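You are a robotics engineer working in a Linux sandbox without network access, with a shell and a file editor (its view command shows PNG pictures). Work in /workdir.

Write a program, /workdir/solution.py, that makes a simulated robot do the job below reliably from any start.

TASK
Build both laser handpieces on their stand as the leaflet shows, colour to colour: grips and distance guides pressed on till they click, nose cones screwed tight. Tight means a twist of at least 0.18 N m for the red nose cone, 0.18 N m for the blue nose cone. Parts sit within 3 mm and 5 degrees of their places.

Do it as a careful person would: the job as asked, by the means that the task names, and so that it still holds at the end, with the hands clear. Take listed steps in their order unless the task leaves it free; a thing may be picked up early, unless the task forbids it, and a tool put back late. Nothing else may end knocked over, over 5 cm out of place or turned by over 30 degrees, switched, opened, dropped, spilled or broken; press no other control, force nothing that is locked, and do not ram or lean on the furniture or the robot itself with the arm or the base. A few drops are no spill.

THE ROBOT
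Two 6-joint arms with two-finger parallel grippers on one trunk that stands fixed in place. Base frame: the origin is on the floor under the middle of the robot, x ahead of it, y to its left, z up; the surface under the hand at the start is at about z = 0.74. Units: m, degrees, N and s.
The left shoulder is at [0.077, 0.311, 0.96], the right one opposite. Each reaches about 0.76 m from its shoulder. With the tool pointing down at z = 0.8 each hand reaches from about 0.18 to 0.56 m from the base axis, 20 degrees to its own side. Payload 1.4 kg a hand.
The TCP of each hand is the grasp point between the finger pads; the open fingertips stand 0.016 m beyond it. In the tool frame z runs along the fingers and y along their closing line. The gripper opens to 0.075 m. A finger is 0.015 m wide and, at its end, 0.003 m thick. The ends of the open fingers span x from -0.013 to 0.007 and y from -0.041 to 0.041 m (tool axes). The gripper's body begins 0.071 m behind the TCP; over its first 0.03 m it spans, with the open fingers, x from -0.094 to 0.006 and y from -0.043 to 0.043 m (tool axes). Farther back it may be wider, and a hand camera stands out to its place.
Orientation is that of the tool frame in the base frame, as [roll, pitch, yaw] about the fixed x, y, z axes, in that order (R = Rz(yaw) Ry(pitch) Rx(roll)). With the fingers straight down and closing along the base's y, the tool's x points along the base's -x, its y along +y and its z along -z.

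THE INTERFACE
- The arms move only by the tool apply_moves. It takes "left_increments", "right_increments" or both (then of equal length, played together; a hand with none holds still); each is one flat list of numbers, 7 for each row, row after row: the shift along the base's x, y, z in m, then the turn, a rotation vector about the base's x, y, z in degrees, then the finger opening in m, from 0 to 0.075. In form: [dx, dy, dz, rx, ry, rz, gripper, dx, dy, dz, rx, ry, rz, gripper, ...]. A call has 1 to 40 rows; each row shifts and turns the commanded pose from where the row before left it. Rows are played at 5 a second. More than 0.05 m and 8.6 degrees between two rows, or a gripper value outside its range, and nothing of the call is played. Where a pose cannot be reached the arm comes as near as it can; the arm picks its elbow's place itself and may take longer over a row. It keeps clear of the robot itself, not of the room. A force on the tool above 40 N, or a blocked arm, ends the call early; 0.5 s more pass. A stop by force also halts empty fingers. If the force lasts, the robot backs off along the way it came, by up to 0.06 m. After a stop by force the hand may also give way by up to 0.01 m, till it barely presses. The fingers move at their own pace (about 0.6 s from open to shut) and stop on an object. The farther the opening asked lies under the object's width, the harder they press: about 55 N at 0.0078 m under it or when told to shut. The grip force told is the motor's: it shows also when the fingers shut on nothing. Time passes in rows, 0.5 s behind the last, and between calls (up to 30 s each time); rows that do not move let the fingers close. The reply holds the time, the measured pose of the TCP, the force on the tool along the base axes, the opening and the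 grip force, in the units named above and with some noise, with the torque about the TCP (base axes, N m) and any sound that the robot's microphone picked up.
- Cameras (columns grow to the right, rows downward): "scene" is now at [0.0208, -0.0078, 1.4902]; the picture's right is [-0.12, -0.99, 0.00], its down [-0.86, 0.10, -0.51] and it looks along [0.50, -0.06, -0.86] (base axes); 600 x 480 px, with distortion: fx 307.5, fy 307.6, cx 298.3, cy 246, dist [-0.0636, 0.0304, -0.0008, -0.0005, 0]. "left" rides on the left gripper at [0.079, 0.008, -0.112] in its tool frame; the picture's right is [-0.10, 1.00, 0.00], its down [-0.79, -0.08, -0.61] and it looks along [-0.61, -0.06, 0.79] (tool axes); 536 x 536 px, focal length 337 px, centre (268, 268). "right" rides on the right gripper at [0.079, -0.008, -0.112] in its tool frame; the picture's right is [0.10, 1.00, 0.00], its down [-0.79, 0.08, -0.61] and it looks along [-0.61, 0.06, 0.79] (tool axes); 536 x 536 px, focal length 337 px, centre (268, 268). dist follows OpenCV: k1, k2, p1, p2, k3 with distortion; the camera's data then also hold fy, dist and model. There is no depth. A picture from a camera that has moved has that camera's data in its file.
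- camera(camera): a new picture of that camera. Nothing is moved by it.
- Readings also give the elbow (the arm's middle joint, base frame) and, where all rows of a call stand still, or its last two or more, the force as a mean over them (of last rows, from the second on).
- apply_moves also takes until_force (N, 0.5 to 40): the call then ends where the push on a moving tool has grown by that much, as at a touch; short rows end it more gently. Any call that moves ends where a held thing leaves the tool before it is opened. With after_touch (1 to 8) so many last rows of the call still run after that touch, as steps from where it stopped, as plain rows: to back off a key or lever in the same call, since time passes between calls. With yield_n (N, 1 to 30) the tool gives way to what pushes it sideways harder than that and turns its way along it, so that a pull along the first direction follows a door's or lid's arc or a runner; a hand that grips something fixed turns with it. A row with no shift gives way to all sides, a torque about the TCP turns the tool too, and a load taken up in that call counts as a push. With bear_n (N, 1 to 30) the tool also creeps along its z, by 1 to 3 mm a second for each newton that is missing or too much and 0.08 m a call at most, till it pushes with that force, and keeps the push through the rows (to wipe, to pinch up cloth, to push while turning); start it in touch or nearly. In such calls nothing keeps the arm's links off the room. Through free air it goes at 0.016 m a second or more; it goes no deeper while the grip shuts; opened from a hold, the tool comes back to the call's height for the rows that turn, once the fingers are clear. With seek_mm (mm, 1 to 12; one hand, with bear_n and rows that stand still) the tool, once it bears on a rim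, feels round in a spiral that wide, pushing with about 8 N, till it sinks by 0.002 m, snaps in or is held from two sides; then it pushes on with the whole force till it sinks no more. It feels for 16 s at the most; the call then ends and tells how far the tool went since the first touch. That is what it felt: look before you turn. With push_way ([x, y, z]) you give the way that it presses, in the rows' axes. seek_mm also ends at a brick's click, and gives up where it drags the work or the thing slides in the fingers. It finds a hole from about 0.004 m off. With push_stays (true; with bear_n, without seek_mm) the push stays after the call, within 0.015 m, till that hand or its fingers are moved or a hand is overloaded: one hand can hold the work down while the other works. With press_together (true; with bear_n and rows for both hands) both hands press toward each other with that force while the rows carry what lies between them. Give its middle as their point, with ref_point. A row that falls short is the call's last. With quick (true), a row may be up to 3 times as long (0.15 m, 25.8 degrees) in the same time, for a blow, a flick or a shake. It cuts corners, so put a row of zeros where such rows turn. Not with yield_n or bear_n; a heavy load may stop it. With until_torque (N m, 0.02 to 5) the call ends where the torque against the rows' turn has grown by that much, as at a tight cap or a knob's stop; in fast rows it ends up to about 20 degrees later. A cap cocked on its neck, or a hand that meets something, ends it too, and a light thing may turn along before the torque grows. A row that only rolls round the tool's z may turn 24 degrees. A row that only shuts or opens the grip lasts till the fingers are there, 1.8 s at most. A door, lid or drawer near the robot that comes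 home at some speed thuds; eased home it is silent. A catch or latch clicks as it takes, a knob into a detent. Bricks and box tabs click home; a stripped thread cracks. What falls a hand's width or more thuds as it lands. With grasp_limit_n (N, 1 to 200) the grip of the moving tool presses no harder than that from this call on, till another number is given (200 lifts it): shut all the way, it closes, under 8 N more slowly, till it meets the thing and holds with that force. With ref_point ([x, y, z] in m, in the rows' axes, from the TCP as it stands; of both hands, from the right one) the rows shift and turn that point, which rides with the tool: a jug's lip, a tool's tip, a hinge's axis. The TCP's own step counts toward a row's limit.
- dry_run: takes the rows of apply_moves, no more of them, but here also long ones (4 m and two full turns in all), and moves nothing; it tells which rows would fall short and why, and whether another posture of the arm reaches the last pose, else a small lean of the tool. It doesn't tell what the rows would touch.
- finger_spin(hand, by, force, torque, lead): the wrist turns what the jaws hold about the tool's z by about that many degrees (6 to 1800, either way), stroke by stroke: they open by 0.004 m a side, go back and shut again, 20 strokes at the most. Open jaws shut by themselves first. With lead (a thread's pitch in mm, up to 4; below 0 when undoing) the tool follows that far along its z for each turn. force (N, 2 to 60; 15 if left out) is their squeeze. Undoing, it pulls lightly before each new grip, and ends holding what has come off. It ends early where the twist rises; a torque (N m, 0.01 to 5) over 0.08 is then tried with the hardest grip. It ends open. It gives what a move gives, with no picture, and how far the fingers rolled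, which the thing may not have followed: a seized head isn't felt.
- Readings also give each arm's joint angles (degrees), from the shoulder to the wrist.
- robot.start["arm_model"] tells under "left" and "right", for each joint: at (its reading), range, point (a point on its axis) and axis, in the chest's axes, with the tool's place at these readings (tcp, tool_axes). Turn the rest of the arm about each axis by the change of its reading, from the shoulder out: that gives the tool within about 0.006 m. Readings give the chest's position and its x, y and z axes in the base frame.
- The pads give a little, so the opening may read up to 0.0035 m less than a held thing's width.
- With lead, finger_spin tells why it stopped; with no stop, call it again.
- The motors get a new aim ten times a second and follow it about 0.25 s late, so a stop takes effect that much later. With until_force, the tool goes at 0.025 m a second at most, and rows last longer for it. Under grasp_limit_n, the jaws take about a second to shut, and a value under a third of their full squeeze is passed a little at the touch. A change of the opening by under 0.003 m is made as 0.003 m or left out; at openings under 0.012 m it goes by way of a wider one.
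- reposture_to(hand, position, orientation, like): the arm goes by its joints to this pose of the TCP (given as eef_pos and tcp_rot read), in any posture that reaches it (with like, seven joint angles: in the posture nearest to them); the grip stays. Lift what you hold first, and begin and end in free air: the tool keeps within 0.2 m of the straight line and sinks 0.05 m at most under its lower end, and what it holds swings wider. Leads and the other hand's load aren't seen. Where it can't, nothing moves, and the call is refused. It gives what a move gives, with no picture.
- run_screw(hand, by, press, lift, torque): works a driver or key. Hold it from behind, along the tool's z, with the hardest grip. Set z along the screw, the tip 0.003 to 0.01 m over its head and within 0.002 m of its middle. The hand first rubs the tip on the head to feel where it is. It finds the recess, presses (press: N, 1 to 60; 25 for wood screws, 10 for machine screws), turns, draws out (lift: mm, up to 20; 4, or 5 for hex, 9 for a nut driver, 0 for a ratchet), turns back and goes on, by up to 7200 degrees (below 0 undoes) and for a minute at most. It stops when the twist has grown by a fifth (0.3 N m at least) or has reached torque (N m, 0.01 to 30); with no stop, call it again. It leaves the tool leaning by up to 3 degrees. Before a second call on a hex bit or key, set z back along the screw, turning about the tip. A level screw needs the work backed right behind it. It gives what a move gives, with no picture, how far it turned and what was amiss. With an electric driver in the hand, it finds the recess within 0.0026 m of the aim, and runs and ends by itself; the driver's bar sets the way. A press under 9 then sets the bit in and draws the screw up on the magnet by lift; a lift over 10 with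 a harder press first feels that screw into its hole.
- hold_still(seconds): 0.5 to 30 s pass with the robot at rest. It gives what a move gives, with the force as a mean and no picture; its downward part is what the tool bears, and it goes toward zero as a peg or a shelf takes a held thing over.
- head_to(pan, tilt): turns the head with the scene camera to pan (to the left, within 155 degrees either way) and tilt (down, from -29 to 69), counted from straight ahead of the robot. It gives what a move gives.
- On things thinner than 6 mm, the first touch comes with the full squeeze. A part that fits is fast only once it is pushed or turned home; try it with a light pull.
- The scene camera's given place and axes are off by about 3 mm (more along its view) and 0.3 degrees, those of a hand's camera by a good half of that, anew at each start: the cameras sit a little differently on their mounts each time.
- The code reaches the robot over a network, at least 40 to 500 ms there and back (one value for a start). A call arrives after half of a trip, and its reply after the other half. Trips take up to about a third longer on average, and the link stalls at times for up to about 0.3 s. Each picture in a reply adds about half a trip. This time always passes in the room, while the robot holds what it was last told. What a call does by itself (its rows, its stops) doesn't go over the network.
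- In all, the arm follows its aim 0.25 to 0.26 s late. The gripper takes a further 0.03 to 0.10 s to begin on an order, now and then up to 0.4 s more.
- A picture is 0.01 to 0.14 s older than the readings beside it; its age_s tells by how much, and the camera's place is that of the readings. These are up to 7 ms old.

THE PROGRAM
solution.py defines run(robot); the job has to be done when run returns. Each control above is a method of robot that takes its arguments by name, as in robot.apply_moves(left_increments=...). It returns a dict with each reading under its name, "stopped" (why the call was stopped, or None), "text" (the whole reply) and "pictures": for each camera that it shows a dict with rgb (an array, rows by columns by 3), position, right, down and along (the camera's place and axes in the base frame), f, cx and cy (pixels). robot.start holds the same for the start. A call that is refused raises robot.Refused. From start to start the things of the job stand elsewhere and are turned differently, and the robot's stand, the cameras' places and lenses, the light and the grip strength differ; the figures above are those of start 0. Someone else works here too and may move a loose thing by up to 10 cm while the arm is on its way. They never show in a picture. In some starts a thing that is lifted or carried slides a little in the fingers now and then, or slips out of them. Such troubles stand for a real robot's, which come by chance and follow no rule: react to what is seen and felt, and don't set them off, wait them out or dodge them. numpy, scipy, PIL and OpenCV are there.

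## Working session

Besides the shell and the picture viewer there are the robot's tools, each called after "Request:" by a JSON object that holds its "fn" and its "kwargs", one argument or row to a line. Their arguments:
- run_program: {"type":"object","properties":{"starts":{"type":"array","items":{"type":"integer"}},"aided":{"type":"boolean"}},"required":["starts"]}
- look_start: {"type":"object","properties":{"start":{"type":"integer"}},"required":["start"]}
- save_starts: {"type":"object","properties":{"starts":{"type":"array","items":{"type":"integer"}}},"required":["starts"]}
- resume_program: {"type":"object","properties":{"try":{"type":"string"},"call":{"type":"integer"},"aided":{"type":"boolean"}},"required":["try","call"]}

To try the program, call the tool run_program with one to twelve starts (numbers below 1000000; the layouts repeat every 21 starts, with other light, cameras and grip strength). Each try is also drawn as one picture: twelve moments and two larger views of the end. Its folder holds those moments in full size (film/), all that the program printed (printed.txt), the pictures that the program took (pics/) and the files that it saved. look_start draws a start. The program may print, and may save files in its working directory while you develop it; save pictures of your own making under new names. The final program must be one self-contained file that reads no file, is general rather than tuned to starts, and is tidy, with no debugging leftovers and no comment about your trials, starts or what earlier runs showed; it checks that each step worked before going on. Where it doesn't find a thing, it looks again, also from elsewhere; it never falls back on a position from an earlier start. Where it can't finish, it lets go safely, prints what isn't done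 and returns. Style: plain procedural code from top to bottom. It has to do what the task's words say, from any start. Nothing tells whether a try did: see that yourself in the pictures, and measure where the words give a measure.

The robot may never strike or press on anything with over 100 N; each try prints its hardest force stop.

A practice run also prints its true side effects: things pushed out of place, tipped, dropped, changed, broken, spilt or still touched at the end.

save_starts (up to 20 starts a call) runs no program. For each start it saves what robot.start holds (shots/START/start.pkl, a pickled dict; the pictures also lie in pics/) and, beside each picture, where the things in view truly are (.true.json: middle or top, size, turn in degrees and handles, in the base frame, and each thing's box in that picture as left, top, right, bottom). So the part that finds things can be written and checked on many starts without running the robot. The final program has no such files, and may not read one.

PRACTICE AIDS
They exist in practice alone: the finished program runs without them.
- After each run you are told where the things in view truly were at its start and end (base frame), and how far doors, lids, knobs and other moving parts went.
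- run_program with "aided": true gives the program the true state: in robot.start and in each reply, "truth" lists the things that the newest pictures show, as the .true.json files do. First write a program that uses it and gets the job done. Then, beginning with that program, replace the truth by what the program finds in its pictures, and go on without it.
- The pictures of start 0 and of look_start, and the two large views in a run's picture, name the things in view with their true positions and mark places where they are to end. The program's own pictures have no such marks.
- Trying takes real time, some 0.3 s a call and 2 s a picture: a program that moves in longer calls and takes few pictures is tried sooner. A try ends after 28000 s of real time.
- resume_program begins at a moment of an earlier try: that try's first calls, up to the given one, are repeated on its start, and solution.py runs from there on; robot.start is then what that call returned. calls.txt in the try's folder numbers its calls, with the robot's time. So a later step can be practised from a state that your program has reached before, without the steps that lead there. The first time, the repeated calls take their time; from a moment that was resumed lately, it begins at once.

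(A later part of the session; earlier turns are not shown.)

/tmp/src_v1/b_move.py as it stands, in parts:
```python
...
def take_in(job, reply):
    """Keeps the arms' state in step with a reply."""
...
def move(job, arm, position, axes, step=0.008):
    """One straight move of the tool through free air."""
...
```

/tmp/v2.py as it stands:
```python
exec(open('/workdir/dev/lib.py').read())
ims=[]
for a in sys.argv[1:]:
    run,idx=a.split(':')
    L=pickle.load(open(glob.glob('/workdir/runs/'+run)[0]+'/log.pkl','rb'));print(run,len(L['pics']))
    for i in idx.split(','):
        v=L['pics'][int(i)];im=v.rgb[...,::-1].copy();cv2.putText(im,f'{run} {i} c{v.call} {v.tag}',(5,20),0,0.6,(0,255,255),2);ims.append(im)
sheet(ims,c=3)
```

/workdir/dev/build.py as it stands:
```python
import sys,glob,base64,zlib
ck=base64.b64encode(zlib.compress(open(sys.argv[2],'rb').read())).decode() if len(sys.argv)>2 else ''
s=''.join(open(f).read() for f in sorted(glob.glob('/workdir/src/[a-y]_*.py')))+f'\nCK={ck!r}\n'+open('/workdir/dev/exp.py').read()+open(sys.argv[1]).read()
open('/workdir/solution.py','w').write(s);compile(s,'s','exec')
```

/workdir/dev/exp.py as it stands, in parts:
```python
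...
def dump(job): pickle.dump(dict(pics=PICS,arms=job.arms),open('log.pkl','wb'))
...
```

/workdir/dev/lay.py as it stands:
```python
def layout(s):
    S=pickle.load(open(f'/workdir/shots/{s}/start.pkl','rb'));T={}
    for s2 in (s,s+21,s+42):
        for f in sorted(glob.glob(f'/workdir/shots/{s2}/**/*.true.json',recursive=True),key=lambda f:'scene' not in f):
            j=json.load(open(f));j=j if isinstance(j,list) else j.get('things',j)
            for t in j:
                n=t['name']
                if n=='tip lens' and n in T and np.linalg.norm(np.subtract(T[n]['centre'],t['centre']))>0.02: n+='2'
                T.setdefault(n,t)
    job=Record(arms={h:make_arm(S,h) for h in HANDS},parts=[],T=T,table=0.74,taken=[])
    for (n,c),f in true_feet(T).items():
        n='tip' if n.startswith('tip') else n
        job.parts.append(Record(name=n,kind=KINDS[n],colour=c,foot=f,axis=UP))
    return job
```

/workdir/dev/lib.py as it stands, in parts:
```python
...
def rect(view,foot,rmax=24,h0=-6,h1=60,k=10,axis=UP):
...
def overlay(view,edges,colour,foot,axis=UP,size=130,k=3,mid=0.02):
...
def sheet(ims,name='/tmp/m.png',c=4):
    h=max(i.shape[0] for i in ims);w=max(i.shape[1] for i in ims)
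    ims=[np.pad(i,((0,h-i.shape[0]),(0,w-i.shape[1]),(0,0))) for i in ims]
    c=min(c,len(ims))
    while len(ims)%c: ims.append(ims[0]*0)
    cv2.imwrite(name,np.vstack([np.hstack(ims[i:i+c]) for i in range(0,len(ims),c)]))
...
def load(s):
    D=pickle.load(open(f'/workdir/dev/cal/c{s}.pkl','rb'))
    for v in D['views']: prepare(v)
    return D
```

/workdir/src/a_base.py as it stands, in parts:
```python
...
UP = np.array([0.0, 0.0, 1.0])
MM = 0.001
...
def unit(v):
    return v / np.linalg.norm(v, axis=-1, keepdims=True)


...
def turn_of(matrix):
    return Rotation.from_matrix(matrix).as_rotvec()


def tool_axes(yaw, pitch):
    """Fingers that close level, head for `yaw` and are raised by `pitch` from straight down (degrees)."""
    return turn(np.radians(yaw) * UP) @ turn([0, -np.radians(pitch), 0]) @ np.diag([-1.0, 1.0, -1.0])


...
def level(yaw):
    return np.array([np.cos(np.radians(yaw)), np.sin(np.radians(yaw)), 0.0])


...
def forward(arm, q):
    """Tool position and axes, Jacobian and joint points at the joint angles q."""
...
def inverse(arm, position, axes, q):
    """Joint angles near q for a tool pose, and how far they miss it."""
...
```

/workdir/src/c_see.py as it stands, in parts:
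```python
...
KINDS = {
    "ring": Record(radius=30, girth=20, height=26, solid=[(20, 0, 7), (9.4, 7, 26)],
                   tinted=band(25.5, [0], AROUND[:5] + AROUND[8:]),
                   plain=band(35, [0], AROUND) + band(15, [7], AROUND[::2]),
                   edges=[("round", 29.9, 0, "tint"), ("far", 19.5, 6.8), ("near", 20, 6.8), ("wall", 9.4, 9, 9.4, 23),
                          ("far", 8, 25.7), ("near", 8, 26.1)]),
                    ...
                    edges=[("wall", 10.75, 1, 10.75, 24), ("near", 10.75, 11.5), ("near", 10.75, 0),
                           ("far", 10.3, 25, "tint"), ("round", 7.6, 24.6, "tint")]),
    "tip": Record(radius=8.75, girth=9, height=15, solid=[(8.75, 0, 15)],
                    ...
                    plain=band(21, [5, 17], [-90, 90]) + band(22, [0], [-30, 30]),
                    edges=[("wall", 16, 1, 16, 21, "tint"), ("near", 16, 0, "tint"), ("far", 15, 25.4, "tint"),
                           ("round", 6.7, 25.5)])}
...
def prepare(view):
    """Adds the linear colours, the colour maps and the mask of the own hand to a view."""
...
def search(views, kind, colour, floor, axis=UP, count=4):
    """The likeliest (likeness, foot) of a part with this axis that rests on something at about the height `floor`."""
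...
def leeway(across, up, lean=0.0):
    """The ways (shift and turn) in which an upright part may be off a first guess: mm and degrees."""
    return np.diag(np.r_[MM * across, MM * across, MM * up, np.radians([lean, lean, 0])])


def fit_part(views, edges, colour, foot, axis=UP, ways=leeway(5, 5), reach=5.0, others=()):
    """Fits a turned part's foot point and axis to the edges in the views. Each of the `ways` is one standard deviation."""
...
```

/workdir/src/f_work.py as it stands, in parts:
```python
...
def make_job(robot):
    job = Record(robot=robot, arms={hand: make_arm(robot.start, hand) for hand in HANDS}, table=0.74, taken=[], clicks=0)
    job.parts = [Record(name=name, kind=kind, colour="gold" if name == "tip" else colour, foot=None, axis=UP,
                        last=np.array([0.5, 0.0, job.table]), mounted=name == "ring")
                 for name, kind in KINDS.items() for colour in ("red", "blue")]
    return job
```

View /tmp/m.png

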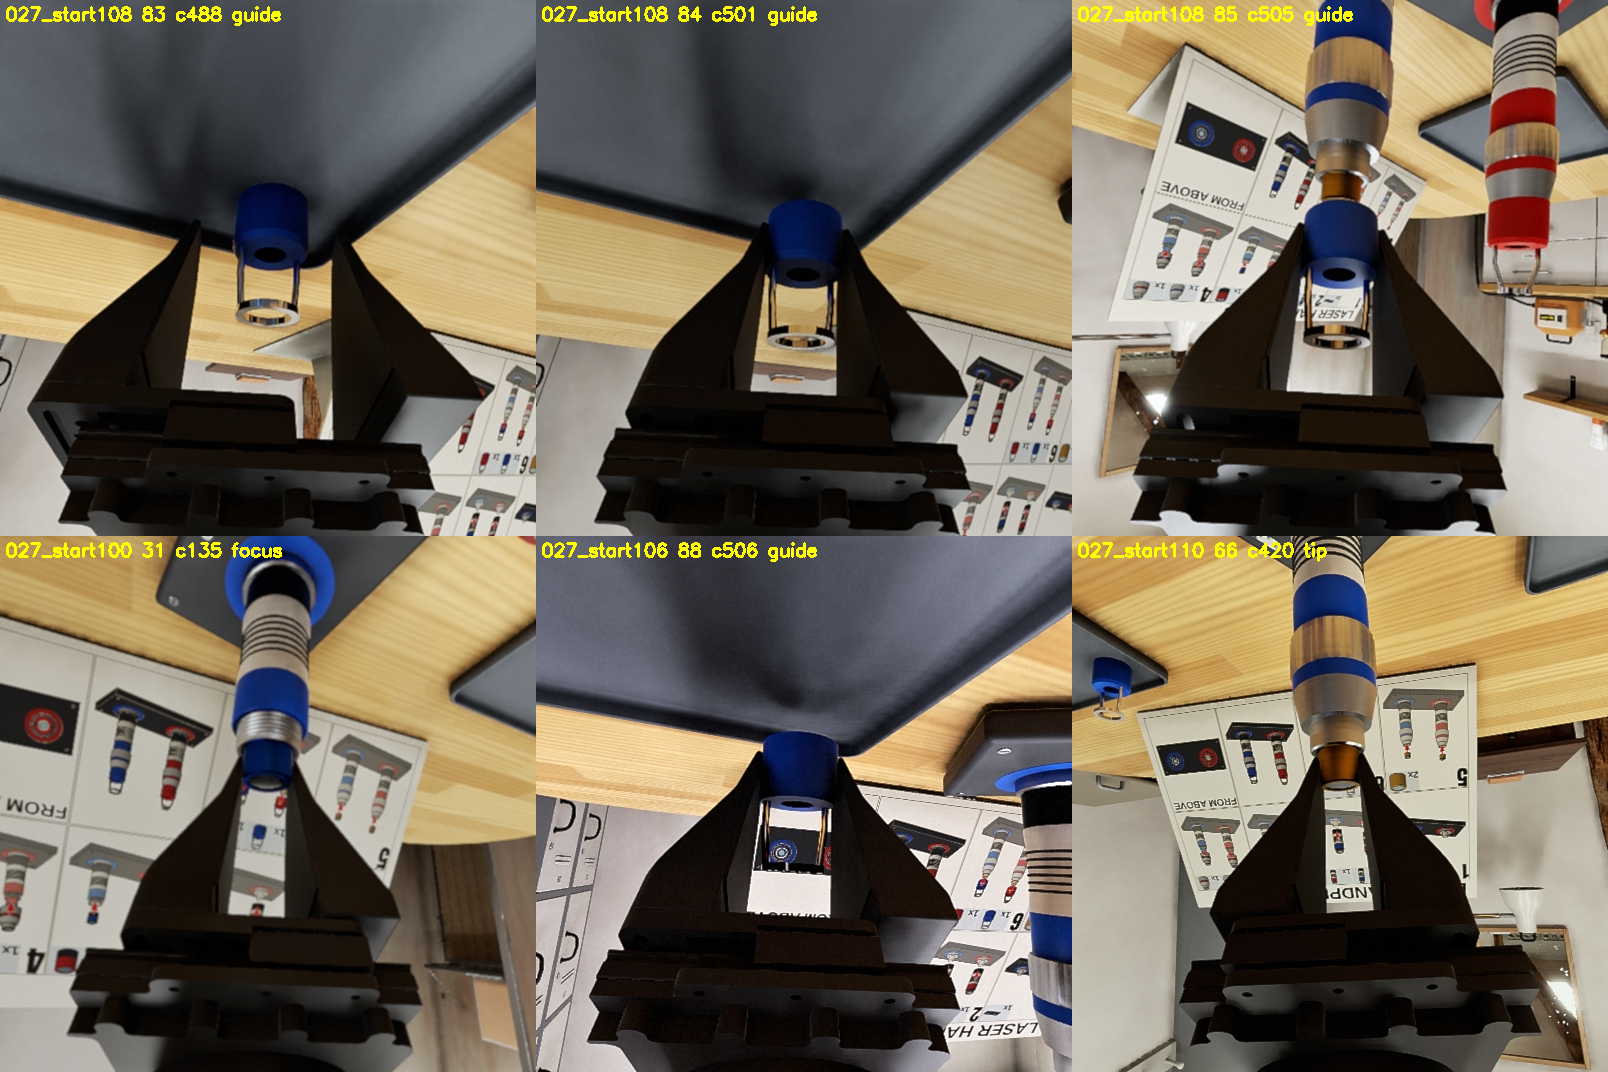

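```bash
cd /workdir && cat > /tmp/ov.py <<'E'
exec(open('/workdir/dev/lib.py').read())
def pics(r): return pickle.load(open(glob.glob('/workdir/runs/'+r)[0]+'/log.pkl','rb'))['pics']
ims=[];R=[]
P=pics('027_start108')
for i in (84,85,79):
    v=prepare(P[i]);p=P[84].held if i<86 and i>80 else v.held
    f=fit_part([v],p.kind.edges,p.colour,v.tool+v.tool_axes@p.own,v.tool_axes@p.own_axis,leeway(2,2,1))
    print(f.share);ims.append(overlay(v,p.kind.edges,p.colour,f.foot,f.axis,size=170,k=3,mid=0.027))
    if i!=85: R.append(rect(v,f.foot,22,-6,68,8,f.axis))
P=pics('027_start100')
for i in (31,):
    v=prepare(P[i]);p=v.held
    f=fit_part([v],p.kind.edges,p.colour,v.tool+v.tool_axes@p.own,v.tool_axes@p.own_axis,leeway(2,2,1))
    print(f.share);ims.append(overlay(v,p.kind.edges,p.colour,f.foot,f.axis,size=100,k=5,mid=0.012))
P=pics('027_start106')
for i in (83,):
    v=prepare(P[i]);p=v.held
    f=fit_part([v],p.kind.edges,p.colour,v.tool+v.tool_axes@p.own,v.tool_axes@p.own_axis,leeway(2,2,1))
    R.append(rect(v,f.foot,22,-6,68,8,f.axis))
sheet(ims+[np.hstack(R[:1]),R[2]],c=3)
E
python3 /tmp/ov.py
```

```text
0.45333123
0.8502816
0.7565911
0.29072812
```

View /tmp/m.png

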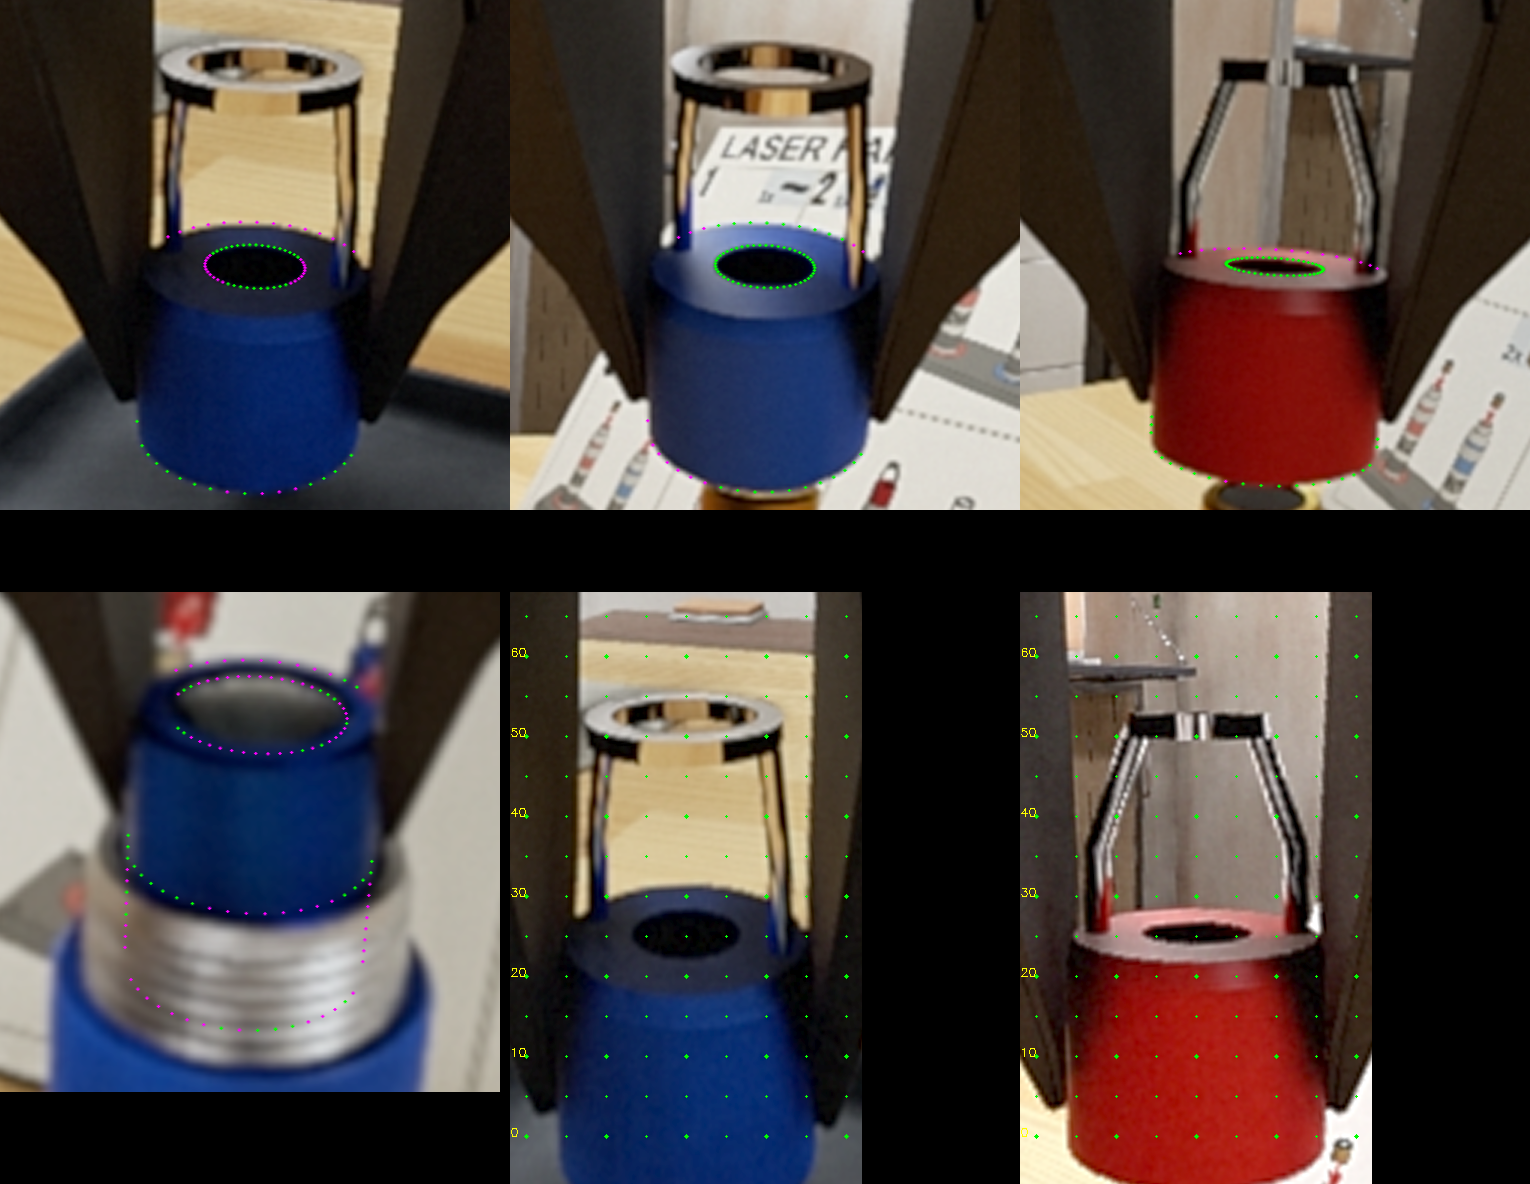

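```bash
cd /workdir && cat > dev/cases.py <<'E'
# collects (kind of case, view, part) from logged runs
exec(open('/workdir/dev/lib.py').read())
import copy
def cases(run):
    out=[]
    for d in sorted(glob.glob(f'/workdir/runs/{run}_start*')):
        P=pickle.load(open(d+'/log.pkl','rb'))['pics'];n=0
        for i,v in enumerate(P):
            if v.held is not None and P[i-1].held is None:
                p=v.held
                if sum(c[0]=='held1' and c[1]==d[-3:] and c[3]==p.name for c in out)>=2: continue
                out.append(('held1',d[-3:],i,p.name,p.colour,v,v.tool+v.tool_axes@p.own,v.tool_axes@p.own_axis))
                w=P[i+1]
                if w.held is not None: out.append(('held2',d[-3:],i+1,p.name,p.colour,w,w.tool+w.tool_axes@p.own,w.tool_axes@p.own_axis))
                for k in (1,2): out.append(('loose%d'%(3-k),d[-3:],i-k,p.name,p.colour,P[i-k],p.last,UP))
    return out
if __name__=='__main__':
    C=cases('027');pickle.dump(C,open('/tmp/cases.pkl','wb'));print(len(C))
E
python3 dev/cases.py; cat > /tmp/ev.py <<'E'
src=open('/workdir/dev/lib.py').read();exec(src)
C=pickle.load(open('/tmp/cases.pkl','rb'))
import collections
def run(names,label):
    res=collections.defaultdict(list);rng=np.random.default_rng(0)
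    for case,s,i,name,colour,v,foot,axis in C:
        if name not in names: continue
        if not hasattr(v,'soft') or v.soft is None: prepare(v)
        ways=leeway(2.5,2.5,1.5) if case[0]=='h' else leeway(3,0.5)
        f=max((fit_part([v],KINDS[name].edges,colour,foot+d,axis,ways) for d in MM*np.array([[0,0,0],[0,0,2.5],[0,0,-2.5]])*(case[0]=='h')),key=lambda f:f.support)
        null=0
        for k in range(4):
            d=unit(np.cross(v.eye-foot,rng.normal(size=3)))*rng.uniform(.008,.025)
            g=fit_part([v],KINDS[name].edges,colour,foot+d,axis,ways)
            if np.linalg.norm(np.cross(unit(v.eye-foot),g.foot-f.foot))>0.003: null=max(null,g.share)
        res[name,case].append((f.share,null))
        v.soft=v.tint=None
    print(label)
    for k in sorted(res):
        a=np.array(res[k]);print('  ',k,len(a),'share',np.percentile(a[:,0],[0,10,50]),'null',np.percentile(a[:,1],[50,90,100]))
if __name__=='__main__': run(sys.argv[1:],'now')
E
time python3 /tmp/ev.py grip focus cone tip guide
```

```text
436
now
   ('cone', 'held1') 22 share [0.57 0.68 0.89] null [0.2  0.27 0.29]
   ('cone', 'held2') 22 share [0.6  0.85 0.92] null [0.22 0.27 0.34]
   ('cone', 'loose1') 22 share [0.53 0.58 0.68] null [0.14 0.18 0.25]
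   ('cone', 'loose2') 22 share [0.49 0.59 0.73] null [0.15 0.2  0.24]
   ('focus', 'held1') 24 share [0.61 0.67 0.74] null [0.19 0.28 0.37]
   ('focus', 'held2') 24 share [0.55 0.65 0.74] null [0.22 0.26 0.29]
   ('focus', 'loose1') 24 share [0.67 0.74 0.84] null [0.13 0.18 0.25]
   ('focus', 'loose2') 24 share [0.57 0.65 0.75] null [0.14 0.23 0.3 ]
   ('grip', 'held1') 24 share [0.5  0.63 0.81] null [0.14 0.44 0.62]
   ('grip', 'held2') 24 share [0.56 0.68 0.82] null [0.16 0.49 0.53]
   ('grip', 'loose1') 24 share [0.67 0.72 0.9 ] null [0.38 0.44 0.54]
   ('grip', 'loose2') 24 share [0.55 0.65 0.78] null [0.17 0.32 0.4 ]
   ('guide', 'held1') 18 share [0.45 0.67 0.82] null [0.16 0.28 0.6 ]
   ('guide', 'held2') 18 share [0.72 0.74 0.81] null [0.19 0.5  0.61]
   ('guide', 'loose1') 18 share [0.77 0.85 0.91] null [0.17 0.21 0.29]
   ('guide', 'loose2') 18 share [0.59 0.6  0.71] null [0.16 0.23 0.44]
   ('tip', 'held1') 21 share [0.69 0.83 0.94] null [0.33 0.62 0.74]
   ('tip', 'held2') 21 share [0.77 0.89 0.94] null [0.34 0.49 0.62]
   ('tip', 'loose1') 21 share [0.81 0.84 0.95] null [0.16 0.28 0.39]
   ('tip', 'loose2') 21 share [0.65 0.72 0.83] null [0.28 0.36 0.45]
real	0m28.698s
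user	0m27.430s
sys	0m1.121s
```

```bash
cd /workdir && cat > /tmp/ev2.py <<'E'
exec(open('/tmp/ev.py').read().replace("if __name__=='__main__'","if 0"))
c=open('/workdir/src/c_see.py').read()
def variant(label,names,*subs):
    s=c
    for a,b in subs:
        assert a in s,a
        s=s.replace(a,b)
    exec(s,globals());run(names,label)
A=('+ 0.12\n','+ 0.05\n')
G=('("far", 15, 25.4, "tint"),','("far", 15, 25.4), ("near", 15, 25.4),')
F=('("far", 10.3, 25, "tint"), ("round", 7.6, 24.6, "tint")','("far", 10.3, 25), ("round", 7.6, 24.6)')
variant('floor',['focus','guide','tip','cone','grip'],A)
variant('floor+top',['focus','guide'],A,G,F)
variant('floor+far',['guide'],A,('("far", 15, 25.4, "tint"),','("far", 15, 25.4),'))
E
python3 /tmp/ev2.py
```

```text
floor
   ('cone', 'held1') 22 share [0.64 0.71 0.91] null [0.22 0.28 0.28]
   ('cone', 'held2') 22 share [0.63 0.87 0.93] null [0.22 0.29 0.36]
   ('cone', 'loose1') 22 share [0.61 0.66 0.75] null [0.16 0.21 0.25]
   ('cone', 'loose2') 22 share [0.51 0.61 0.79] null [0.17 0.23 0.26]
   ('focus', 'held1') 24 share [0.64 0.68 0.74] null [0.2  0.3  0.35]
   ('focus', 'held2') 24 share [0.6  0.66 0.75] null [0.2  0.29 0.36]
   ('focus', 'loose1') 24 share [0.76 0.83 0.91] null [0.14 0.2  0.27]
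   ('focus', 'loose2') 24 share [0.66 0.74 0.81] null [0.15 0.23 0.26]
   ('grip', 'held1') 24 share [0.53 0.67 0.84] null [0.15 0.43 0.65]
   ('grip', 'held2') 24 share [0.48 0.68 0.82] null [0.17 0.47 0.61]
   ('grip', 'loose1') 24 share [0.67 0.73 0.9 ] null [0.39 0.46 0.52]
   ('grip', 'loose2') 24 share [0.6  0.66 0.8 ] null [0.18 0.32 0.41]
   ('guide', 'held1') 18 share [0.68 0.74 0.82] null [0.17 0.29 0.51]
   ('guide', 'held2') 18 share [0.73 0.75 0.81] null [0.22 0.48 0.61]
   ('guide', 'loose1') 18 share [0.86 0.87 0.93] null [0.18 0.22 0.29]
   ('guide', 'loose2') 18 share [0.61 0.67 0.76] null [0.17 0.26 0.44]
   ('tip', 'held1') 21 share [0.71 0.83 0.95] null [0.34 0.5  0.79]
   ('tip', 'held2') 21 share [0.88 0.89 0.95] null [0.36 0.5  0.63]
   ('tip', 'loose1') 21 share [0.89 0.92 0.97] null [0.17 0.3  0.41]
   ('tip', 'loose2') 21 share [0.74 0.8  0.87] null [0.29 0.37 0.45]
floor+top
   ('focus', 'held1') 24 share [0.77 0.84 0.91] null [0.32 0.42 0.55]
   ('focus', 'held2') 24 share [0.77 0.82 0.89] null [0.32 0.4  0.54]
   ('focus', 'loose1') 24 share [0.8  0.87 0.95] null [0.21 0.29 0.34]
   ('focus', 'loose2') 24 share [0.72 0.79 0.86] null [0.21 0.34 0.37]
   ('guide', 'held1') 18 share [0.78 0.83 0.91] null [0.23 0.4  0.72]
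   ('guide', 'held2') 18 share [0.73 0.84 0.92] null [0.24 0.45 0.54]
   ('guide', 'loose1') 18 share [0.86 0.89 0.92] null [0.18 0.29 0.37]
   ('guide', 'loose2') 18 share [0.66 0.75 0.82] null [0.19 0.3  0.3 ]
floor+far
   ('guide', 'held1') 18 share [0.82 0.84 0.92] null [0.27 0.58 0.63]
   ('guide', 'held2') 18 share [0.85 0.87 0.92] null [0.19 0.39 0.47]
   ('guide', 'loose1') 18 share [0.87 0.94 0.96] null [0.18 0.24 0.32]
   ('guide', 'loose2') 18 share [0.63 0.72 0.82] null [0.2  0.26 0.29]
```

```bash
cd /workdir && python3 - <<'E'
p='src/c_see.py';s=open(p).read()
for a,b in (('+ 0.12\n','+ 0.05\n'),('("far", 15, 25.4, "tint"),','("far", 15, 25.4),'),('("far", 10.3, 25, "tint"), ("round", 7.6, 24.6, "tint")','("far", 10.3, 25), ("round", 7.6, 24.6)')):
    assert a in s;s=s.replace(a,b)
open(p,'w').write(s)
E
ls runs/027_start106; sed -n 527,533p runs/027_start106/calls.txt | cut -c1-300; grep -h "out of reach" runs/027_start1{01,02,06,07,08,10}/printed.txt | cut -c1-330; python3 - <<'E'
import pickle,numpy as np
S=pickle.load(open('/workdir/shots/0/start.pkl','rb'));print(S['arm_model']['left']);print(S['text'][:100] if 'text' in S else S.keys())
E
```

```text
calls.txt
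ck_coneblue.pkl
ck_conered.pkl
ck_focusblue.pkl
ck_focusred.pkl
ck_found.pkl
ck_gripblue.pkl
ck_gripred.pkl
ck_guidered.pkl
ck_tipblue.pkl
ck_tipred.pkl
film
film.png
log.pkl
pics
printed.txt
solution.py
527 1020.2 s apply_moves
528 1020.4 s camera
529 1023.5 s apply_moves
530 1024.4 s apply_moves
531 1027.7 s apply_moves
532 1032.3 s apply_moves
533 1032.5 s camera
   #419 left hand out of reach, approached as far as the arm can: row 1 (row 1: the arm can't take that pose from this posture; short by 0.0 m and 4.0 degrees)
   #266 left hand out of reach, approached as far as the arm can: row 1 (row 1: the arm can't take that pose from this posture; short by 0.0 m and 3.0 degrees)
   #529 right hand out of reach, approached as far as the arm can: row 11 (row 11: the arm would meet the robot's body; short by 0.007 m and 1.0 degrees)
   #530 right hand out of reach, approached as far as the arm can: row 1 (row 1: the arm would meet the robot's body; short by 0.005 m and 1.0 degrees)
   #552 left hand out of reach, approached as far as the arm can: row 10 (row 10: the arm would meet the robot's body; short by 0.02 m and 1.0 degrees)
   #229 left hand out of reach, approached as far as the arm can: row 1 (row 1: the arm can't take that pose from this posture; short by 0.0 m and 3.0 degrees)
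   #510 right hand out of reach, approached as far as the arm can: row 1 (row 1: the arm can't take that pose from this posture; short by 0.0 m and 3.0 degrees)
   #569 left hand out of reach, approached as far as the arm can: row 9 (row 9: the arm would meet the robot's body; short by 0.013 m and 2.0 degrees)
   #593 right hand out of reach, approached as far as the arm can: row 9 (row 9: the arm would meet the robot's body; short by 0.008 m and 1.0 degrees)
   #519 left hand out of reach, approached as far as the arm can: row 8 (row 8: the arm would meet the robot's body; short by 0.013 m and 5.0 degrees)
   #520 left hand out of reach, approached as far as the arm can: row 1 (row 1: the arm would meet the robot's body; short by 0.005 m and 1.0 degrees)
   #521 left hand out of reach, approached as far as the arm can: row 2 (row 2: the arm would meet the robot's body; short by 0.012 m and 4.0 degrees)
   #549 right hand out of reach, approached as far as the arm can: row 16 (row 16: the arm would meet the robot's body; short by 0.003 m and 0.0 degrees)
   #550 right hand out of reach, approached as far as the arm can: row 1 (row 1: the arm would meet the robot's body; short by 0.005 m and 1.0 degrees)
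{'at': [-33.72, 5.15, 0.0, 103.24, 71.22, 90.54, -33.41], 'range': [[-148.0, 173.0], [-88.0, 118.0], [0.0, 0.0], [2.0, 175.0], [-88.0, 88.0], [2.0, 178.0], [-118.0, 118.0]], 'point': [[0.06, 0.3, -0.0409], [0.0766, 0.3111, 0.0], [0.0766, 0.3111, 0.0], [0.0963, 0.3242, 0.2629], [0.3055, 0.4638, 0.2426], [0.3387, 0.486, 0.1689], [0.3059, 0.4645, 0.1333]], 'axis': [[0.0, 0.0, -1.0], [-0.5551, 0.8318, 0.0], [0.0, 0.0, 0.0], [-0.5551, 0.8318, 0.0], [-0.5551, 0.8318, 0.0], [0.8318, 0.5551, 0.0068], [-0.0005, -0.0116, 0.9999]], 'slides': [False, False, False, False, False, False, False], 'tcp': [0.262, 0.4658, 0.0023], 'tool_axes': [[-1.0, -0.0054, -0.0005], [-0.0054, 0.9999, 0.0116], [0.0005, 0.0116, -0.9999]]}
time: 0.0
left_eef_pos: [0.2619, 0.4656, 0.9624]
left_tcp_rot: [179.3, 0.0, -179.7]
left_contact_for
```

```bash
cd /workdir && ls runs/027_start106/film; ls runs/027_start106/*.png
```

```text
00_0s.png
01_38s.png
02_78s.png
03_129s.png
04_185s.png
05_277s.png
06_382s.png
07_532s.png
08_697s.png
09_862s.png
10_1017s.png
11_1114s.png
runs/027_start106/film.png
```

View /workdir/runs/027_start106/film.png

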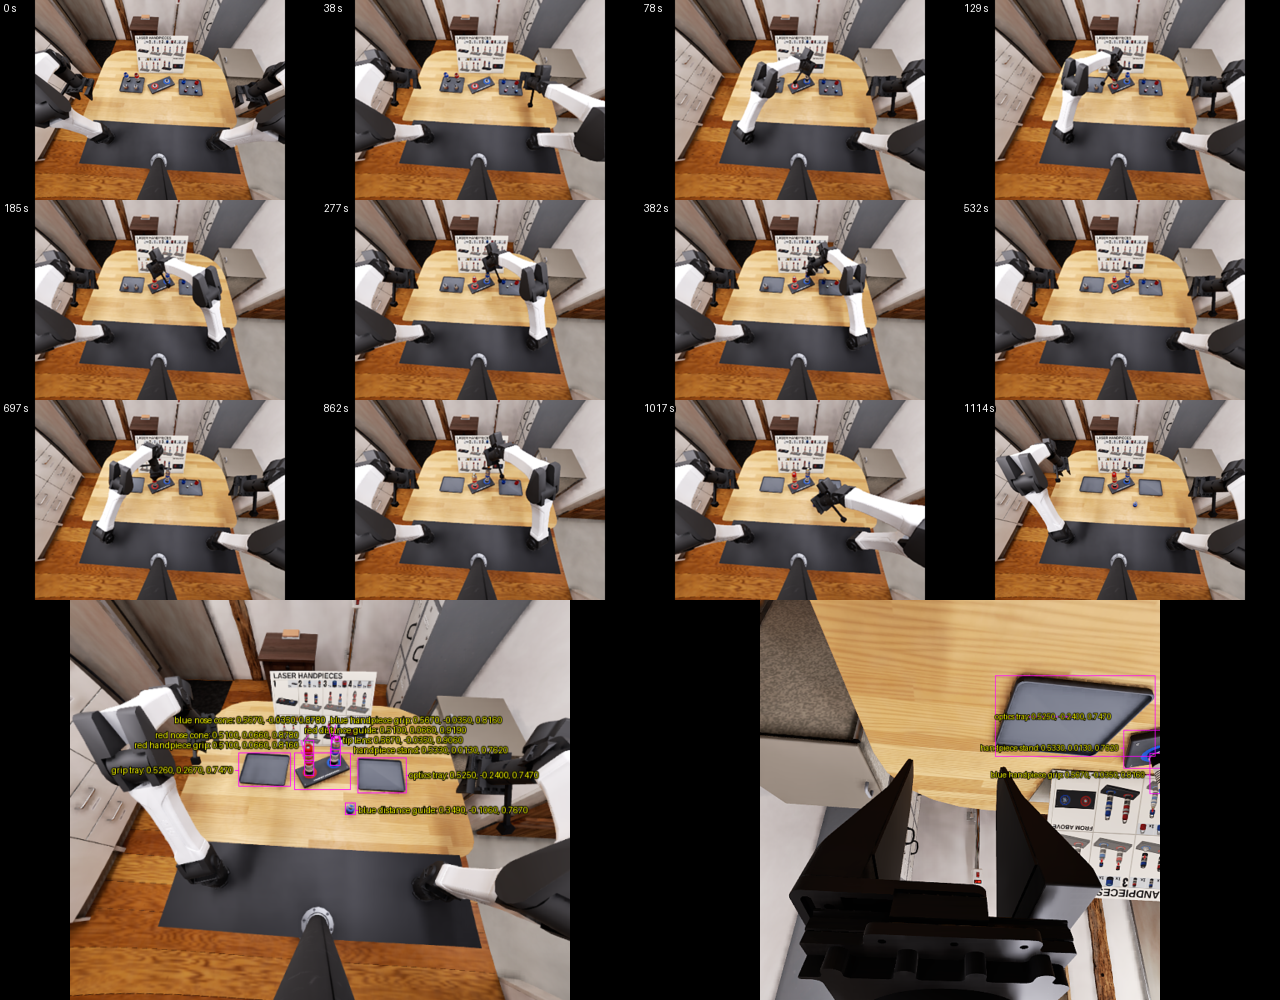

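```bash
cd /workdir && cat > /tmp/body.py <<'E'
def run(robot):
    import re
    job=make_job(robot);arm=job.arms['left']
    take_in(job,robot.start)
    move(job,arm,np.array([0.42,0.3,0.95]),tool_axes(0,20),0.03)
    p0,r0=forward(arm,arm.command)[:2];out=[]
    for head in (0,-45,30):
      for sw in ((0,45,-45,80,-80) if head==0 else (0,)):
        for pitch in (-30,-10,10,25,40,55):
            line=[]
            for z in (0.76,0.82,0.9,0.98,1.05):
                ax=tool_axes(head+sw,pitch);b=np.r_[arm.points[0][:2],z]
                p=b+0.42*level(head)
                rows=[np.r_[p-p0,np.degrees(turn_of(ax@r0.T)),0.075]]+[np.r_[-0.01*level(head),0,0,0,0.075]]*32
                r=robot.dry_run(left_increments=[float(x) for row in rows for x in row])
                t=r['text'] if isinstance(r,dict) else str(r)
                out.append((head,sw,pitch,z,t))
    pickle.dump(out,open('map.pkl','wb'))
    for o in out[:30:4]: print(o)
E
python3 dev/build.py /tmp/body.py
```

```text
(no output)
```

Request:
{"fn": "run_program", "kwargs": {
  "starts": [0],
  "aided": true
}}

```text
start 0: the program ran to its end; ended at 33 s after 211 calls; force stops 0; side effects: none; picture: runs/028_start0/film.png
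truly, at the start (base frame, m): handpiece stand middle [0.516, 0.048, 0.762], turned 168.0 degrees; red focus lens middle [0.48, -0.195, 0.757], turned -90.0 degrees; tip lens middle [0.525, -0.215, 0.752], turned -90.0 degrees; blue focus lens middle [0.48, -0.285, 0.757], turned -90.0 degrees; tip lens middle [0.525, -0.265, 0.752], turned -90.0 degrees; red handpiece grip middle [0.565, 0.215, 0.792], turned -90.0 degrees; red nose cone middle [0.485, 0.305, 0.77], turned -90.0 degrees; red distance guide middle [0.57, -0.298, 0.771], turned -90.0 degrees; blue handpiece grip middle [0.565, 0.305, 0.792], turned -90.0 degrees; blue nose cone middle [0.485, 0.215, 0.77], turned -90.0 degrees; blue distance guide middle [0.57, -0.182, 0.771], turned -90.0 degrees; grip tray middle [0.525, 0.26, 0.747], turned -90.0 degrees; optics tray middle [0.525, -0.24, 0.747], turned -90.0 degrees
truly, at the end (base frame, m): handpiece stand middle [0.516, 0.048, 0.762], turned 168.0 degrees; red focus lens middle [0.48, -0.195, 0.757], turned -90.0 degrees; tip lens middle [0.525, -0.215, 0.752], turned -90.0 degrees; blue focus lens middle [0.48, -0.285, 0.757], turned -90.0 degrees; tip lens middle [0.525, -0.265, 0.752], turned -90.0 degrees; red handpiece grip middle [0.565, 0.215, 0.792], turned -90.0 degrees; red nose cone middle [0.485, 0.305, 0.77], turned -90.0 degrees; red distance guide middle [0.57, -0.298, 0.771], turned -90.0 degrees; blue handpiece grip middle [0.565, 0.305, 0.792], turned -90.0 degrees; blue nose cone middle [0.485, 0.215, 0.77], turned -90.0 degrees; blue distance guide middle [0.57, -0.182, 0.771], turned -90.0 degrees; grip tray middle [0.525, 0.26, 0.747], turned -90.0 degrees; handpiece leaflet middle [0.764, 0.104, 0.873], turned -90.0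 degrees; optics tray middle [0.525, -0.24, 0.747], turned -90.0 degrees
(0, 0, -30, 0.76, 'left hand would fall short: row 1, 2, 3, 4, 5, 6 (row 1: joint 4 at its end (1 is at the shoulder); short by 0.05 m and 12.0 degrees; another posture of the arm reaches the last pose)')
(0, 0, -30, 1.05, 'left hand would fall short: row 1, 2, 3, 4, 5, 6, 7, 8, 9, 10, 11, 12, 13, 14, 15, 16, 17, 18, 19, 20, 21, 22, 23, 24, 25, 26, 27, 28, 29, 30, 31, 32, 33 (row 1: joint 4 at its end (1 is at the shoulder); short by 0.071 m and 31.0 degrees; no clear posture reaches the last pose from here)')
(0, 0, -10, 0.98, 'left hand would fall short: row 1, 2, 3, 4, 5, 6, 7, 8, 9, 10, 11, 12, 13 (row 1: joint 4 at its end (1 is at the shoulder); short by 0.021 m and 11.0 degrees; another posture of the arm reaches the last pose)')
(0, 0, 10, 0.9, "left hand would fall short: row 26, 27, 28, 29, 30, 31, 32, 33 (row 26: the arm would meet the robot's body; short by 0.005 m and 0.0 degrees; no clear posture reaches the last pose from here)")
(0, 0, 25, 0.82, "left hand would fall short: row 25, 26, 27, 28, 29, 30, 31, 32, 33 (row 25: the arm would meet the robot's body; short by 0.008 m and 0.0 degrees; no clear posture reaches the last pose from here)")
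(0, 0, 40, 0.76, "left hand would fall short: row 18, 19, 20, 21, 22, 23, 24, 25, 26, 27, 28, 29, 30, 31, 32, 33 (row 18: the arm would meet the robot's body; short by 0.01 m and 0.0 degrees; no clear posture reaches the last pose from here)")
(0, 0, 40, 1.05, 'every row is in reach')
(0, 0, 55, 0.98, "left hand would fall short: row 21, 22, 23, 24, 25, 26, 27, 28, 29, 30, 31, 32, 33 (row 21: the arm would meet the robot's body; short by 0.009 m and 0.0 degrees; no clear posture reaches the last pose from here; it does with the tool turned by [-12.0, 21.0, -17.0] degrees about the base axes)")
```

```bash
cd /workdir && cat > /tmp/a.py <<'E'
exec(open('/workdir/dev/lib.py').read())
import re
M=pickle.load(open('runs/028_start0/map.pkl','rb'));job=layout(0);arm=job.arms['left']
for head,sw,pitch,z,t in M:
    m=re.search(r"row (\d+): the arm would meet",t)
    if m:
        r=0.42-0.01*(int(m[1])-1);ax=tool_axes(head+sw,pitch);p=np.r_[arm.points[0][:2],z]+r*level(head)
        q,_=inverse(arm,p,ax,np.radians([0,10,130,30,90,0]));pts=forward(arm,q)[3]
        eye=p+ax@arm.eye
        # distance of the camera to the upper arm and to the base column
        def seg(x,a,b): s=np.clip((x-a)@(b-a)/((b-a)@(b-a)),0,1);return np.linalg.norm(x-a-s*(b-a))
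        print(head,sw,pitch,z,'r %.2f'%r,np.degrees(q).round(),'eye r %.3f z %.3f'%(np.linalg.norm((eye-arm.points[0])[:2]),eye[2]),'upper %.3f'%seg(eye,pts[1],pts[2]),'fore %.3f'%seg(eye,pts[2],pts[3])) if sw in(0,45) and head==0 or head==-45 and pitch==40 or pitch==25 and z==0.9 else 0
E
python3 /tmp/a.py
```

```text
Traceback (most recent call last):
  File "/tmp/a.py", line 3, in <module>
    M=pickle.load(open('runs/028_start0/map.pkl','rb'));job=layout(0);arm=job.arms['left']
                                                            ^^^^^^
NameError: name 'layout' is not defined
```

```bash
cd /workdir && sed -i "1a exec(open('/workdir/dev/lay.py').read())" /tmp/a.py && python3 /tmp/a.py
```

```text
0 0 -10 0.76 r 0.11 [  0.  14. 154.  22.  90.   0.] eye r 0.053 z 0.883 upper 0.084 fore 0.178
0 0 -10 0.82 r 0.14 [  0.   5. 143.  43.  90.   0.] eye r 0.082 z 0.943 upper 0.065 fore 0.175
0 0 10 0.76 r 0.21 [  0.  12. 149.   8.  90.   0.] eye r 0.114 z 0.856 upper 0.140 fore 0.178
0 0 10 0.82 r 0.17 [  0. -10. 152.  28.  90.   0.] eye r 0.074 z 0.916 upper 0.070 fore 0.178
0 0 10 0.9 r 0.17 [  0. -21. 139.  52.  90.   0.] eye r 0.074 z 0.996 upper 0.063 fore 0.168
0 0 25 0.76 r 0.24 [  0.   9. 157. -11.  90.   0.] eye r 0.122 z 0.828 upper 0.167 fore 0.178
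0 0 25 0.82 r 0.18 [  0. -24. 163.  16.  90.   0.] eye r 0.062 z 0.888 upper 0.084 fore 0.178
0 0 25 0.9 r 0.20 [  0. -29. 145.  39.  90.   0.] eye r 0.082 z 0.968 upper 0.063 fore 0.177
0 0 25 0.98 r 0.10 [  0. -54. 134.  75.  90.   0.] eye r 0.020 z 1.048 upper 0.049 fore 0.132
0 0 40 0.76 r 0.25 [  0.  12. 169. -41.  90.   0.] eye r 0.119 z 0.795 upper 0.192 fore 0.178
0 0 40 0.82 r 0.25 [  0. -14. 164. -11.  90.   0.] eye r 0.119 z 0.855 upper 0.144 fore 0.178
0 0 40 0.9 r 0.22 [  0. -39. 155.  24.  90.   0.] eye r 0.089 z 0.935 upper 0.073 fore 0.178
0 0 40 0.98 r 0.18 [  0. -51. 139.  51.  90.   0.] eye r 0.049 z 1.015 upper 0.061 fore 0.169
0 0 55 0.9 r 0.19 [  0. -72. 168.  29.  90.   0.] eye r 0.054 z 0.900 upper 0.070 fore 0.178
0 0 55 0.98 r 0.22 [  0. -56. 149.  32.  90.   0.] eye r 0.084 z 0.980 upper 0.067 fore 0.178
0 45 -10 0.76 r 0.14 [-15.  16. 150.  22.  85.  30.] eye r 0.100 z 0.883 upper 0.114 fore 0.176
0 45 -10 0.82 r 0.13 [-16.  -1. 148.  41.  85.  29.] eye r 0.090 z 0.943 upper 0.078 fore 0.175
0 45 10 0.76 r 0.19 [ -3.   9. 154.  10.  97.  42.] eye r 0.132 z 0.856 upper 0.155 fore 0.182
0 45 10 0.82 r 0.14 [ -4. -19. 158.  34.  97.  41.] eye r 0.091 z 0.916 upper 0.090 fore 0.181
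0 45 10 0.9 r 0.10 [ -5. -40. 148.  65.  96.  39.] eye r 0.068 z 0.996 upper 0.069 fore 0.167
0 45 25 0.76 r 0.21 [  7.   6. 159.  -2. 109.  49.] eye r 0.144 z 0.828 upper 0.183 fore 0.188
0 45 25 0.82 r 0.15 [ 10. -28. 163.  29. 110.  52.] eye r 0.099 z 0.888 upper 0.112 fore 0.189
0 45 25 0.9 r 0.12 [ 12. -46. 150.  62. 111.  55.] eye r 0.084 z 0.968 upper 0.075 fore 0.187
0 45 40 0.76 r 0.22 [ 17.   9. 164. -15. 125.  55.] eye r 0.149 z 0.795 upper 0.211 fore 0.196
0 45 40 0.82 r 0.22 [ 17. -12. 159.  11. 125.  55.] eye r 0.149 z 0.855 upper 0.168 fore 0.196
0 45 40 0.9 r 0.13 [ 34. -46. 153.  63. 129.  75.] eye r 0.093 z 0.935 upper 0.082 fore 0.202
0 45 55 0.76 r 0.19 [ 35.  16. 172. -21. 144.  73.] eye r 0.126 z 0.760 upper 0.227 fore 0.205
0 45 55 0.82 r 0.22 [ 29.  -8. 165.   2. 142.  63.] eye r 0.149 z 0.820 upper 0.191 fore 0.202
0 45 55 0.9 r 0.13 [ 57. -33. 155.  74. 143. 110.] eye r 0.095 z 0.900 upper 0.097 fore 0.206
0 -45 25 0.9 r 0.12 [-12. -46. 150.  62.  69. -55.] eye r 0.099 z 0.968 upper 0.088 fore 0.190
0 80 25 0.9 r 0.13 [ 14. -32. 145.  68. 115.  94.] eye r 0.153 z 0.968 upper 0.138 fore 0.196
0 -80 25 0.9 r 0.13 [-14. -32. 145.  68.  65. -94.] eye r 0.166 z 0.968 upper 0.150 fore 0.196
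-45 0 25 0.9 r 0.20 [ 45. -29. 145.  39.  90.   0.] eye r 0.082 z 0.968 upper 0.063 fore 0.177
-45 0 40 0.76 r 0.30 [ 45.  17. 158. -35.  90.   0.] eye r 0.169 z 0.795 upper 0.222 fore 0.178
-45 0 40 0.82 r 0.30 [ 45.  -1. 154. -13.  90.   0.] eye r 0.169 z 0.855 upper 0.182 fore 0.178
-45 0 40 0.9 r 0.22 [ 45. -39. 155.  24.  90.   0.] eye r 0.089 z 0.935 upper 0.073 fore 0.178
-45 0 40 0.98 r 0.19 [ 45. -48. 139.  49.  90.   0.] eye r 0.059 z 1.015 upper 0.067 fore 0.171
30 0 25 0.9 r 0.20 [-30. -29. 145.  39.  90.   0.] eye r 0.082 z 0.968 upper 0.063 fore 0.177
```

```bash
cd /workdir && cat > /tmp/a.py <<'E'
exec(open('/workdir/dev/lib.py').read())
L=pickle.load(open('runs/027_start106/log.pkl','rb'))
for v in L['pics'][88:]: print(v.call,v.hand,v.tool,np.degrees(v.q).round(),[p for p in v.parts if p[2] is None])
E
python3 /tmp/a.py; awk '/===== guide blue/{p=1} p' runs/027_start106/printed.txt | tr -s ' ' | cut -c1-100 | tail -n +14 | head -30; python3 /tmp/v2.py 027_start106:90,91,92
```

```text
506 right [ 0.57 -0.18  0.79] [13. 43. 99. -1. 89. -2.] []
510 right [ 0.56 -0.04  0.95] [28. 30. 87. 11. 89. -2.] []
518 right [ 0.31 -0.13  0.9 ] [ 34.   1. 122.  37.  88.  -3.] [('guide', 'blue', None)]
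520 right [ 0.34 -0.16  0.9 ] [ 24.   9. 113.  48.  72. -56.] [('guide', 'blue', None)]
522 right [ 0.31 -0.13  0.9 ] [ 34.   1. 122.  37.  88.  -2.] [('guide', 'blue', None)]
524 right [ 0.3  -0.09  0.9 ] [ 43.   8. 114.  46. 105.  50.] [('guide', 'blue', None)]
526 right [ 0.26 -0.13  0.9 ] [ 40.  -8. 131.  38.  88.  -3.] [('guide', 'blue', None)]
528 right [ 0.38 -0.12  0.9 ] [ 29.  15. 106.  40.  88.  -2.] [('guide', 'blue', None)]
533 left [0.25 0.13 0.9 ] [ 42. -10. 133.  36.  90.   2.] [('guide', 'blue', None)]
536 right [ 0.5  -0.11  0.9 ] [23. 40. 68. 53. 89. -1.] [('guide', 'blue', None)]
539 left [0.38 0.12 0.9 ] [ 30.  13. 109.  37.  90.   2.] [('guide', 'blue', None)]
542 right [ 0.5  -0.27  0.9 ] [ 3. 31. 84. 47. 89. -1.] [('guide', 'blue', None)]
545 left [0.45 0.14 0.94] [ 23.  15. 100.  34.  90.   1.] [('guide', 'blue', None)]
548 right [ 0.25 -0.42  0.9 ] [-33. -17. 137.  41.  90.  -2.] [('guide', 'blue', None)]
550 right [ 0.37 -0.43  0.9 ] [-22.   9. 113.  39.  90.  -2.] [('guide', 'blue', None)]
554 left [0.37 0.27 0.9 ] [  5.   2. 122.  35.  90.  -0.] [('guide', 'blue', None)]
557 right [ 0.5  -0.43  0.9 ] [-17.  36.  76.  50.  90.  -2.] [('guide', 'blue', None)]
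560 left [0.5  0.27 0.9 ] [ 4. 29. 87. 43. 90.  0.] [('guide', 'blue', None)]
562 left [0.25 0.42 0.9 ] [-32. -18. 139.  38.  90.  -1.] [('guide', 'blue', None)]
564 left [0.37 0.43 0.9 ] [-22.   8. 115.  36.  90.  -0.] [('guide', 'blue', None)]
566 left [0.5  0.43 0.9 ] [-16.  34.  79.  46.  90.  -0.] [('guide', 'blue', None)]
 press3 e [-2.5 1.1 -1.1] t [0.9 0.3] F [ 0.1 -0.1 2.5] w 31.1
 press3 e [-2.22 1.1 -1.25] t [0.8 0.3] F [-3.5 -0. 7.6] w 31.1
route 0.09
route 0.18
route 0.18
route 0.18
route 0.18
route 0.14
route 0.14
 #529 right hand out of reach, approached as far as the arm can: row 11 (row 11: the arm would meet 
route 0.17
 #530 right hand out of reach, approached as far as the arm can: row 1 (row 1: the arm would meet th
route 0.19
route 0.18
route 0.18
route 0.06
route 0.07
route 0.08
route 0.08
route 0.19
route 0.19
route 0.06
route 0.07
route 0.19
route 0.17
route 0.19
route 0.19
 #552 left hand out of reach, approached as far as the arm can: row 10 (row 10: the arm would meet t
route 0.18
route 0.18
027_start106 109
```

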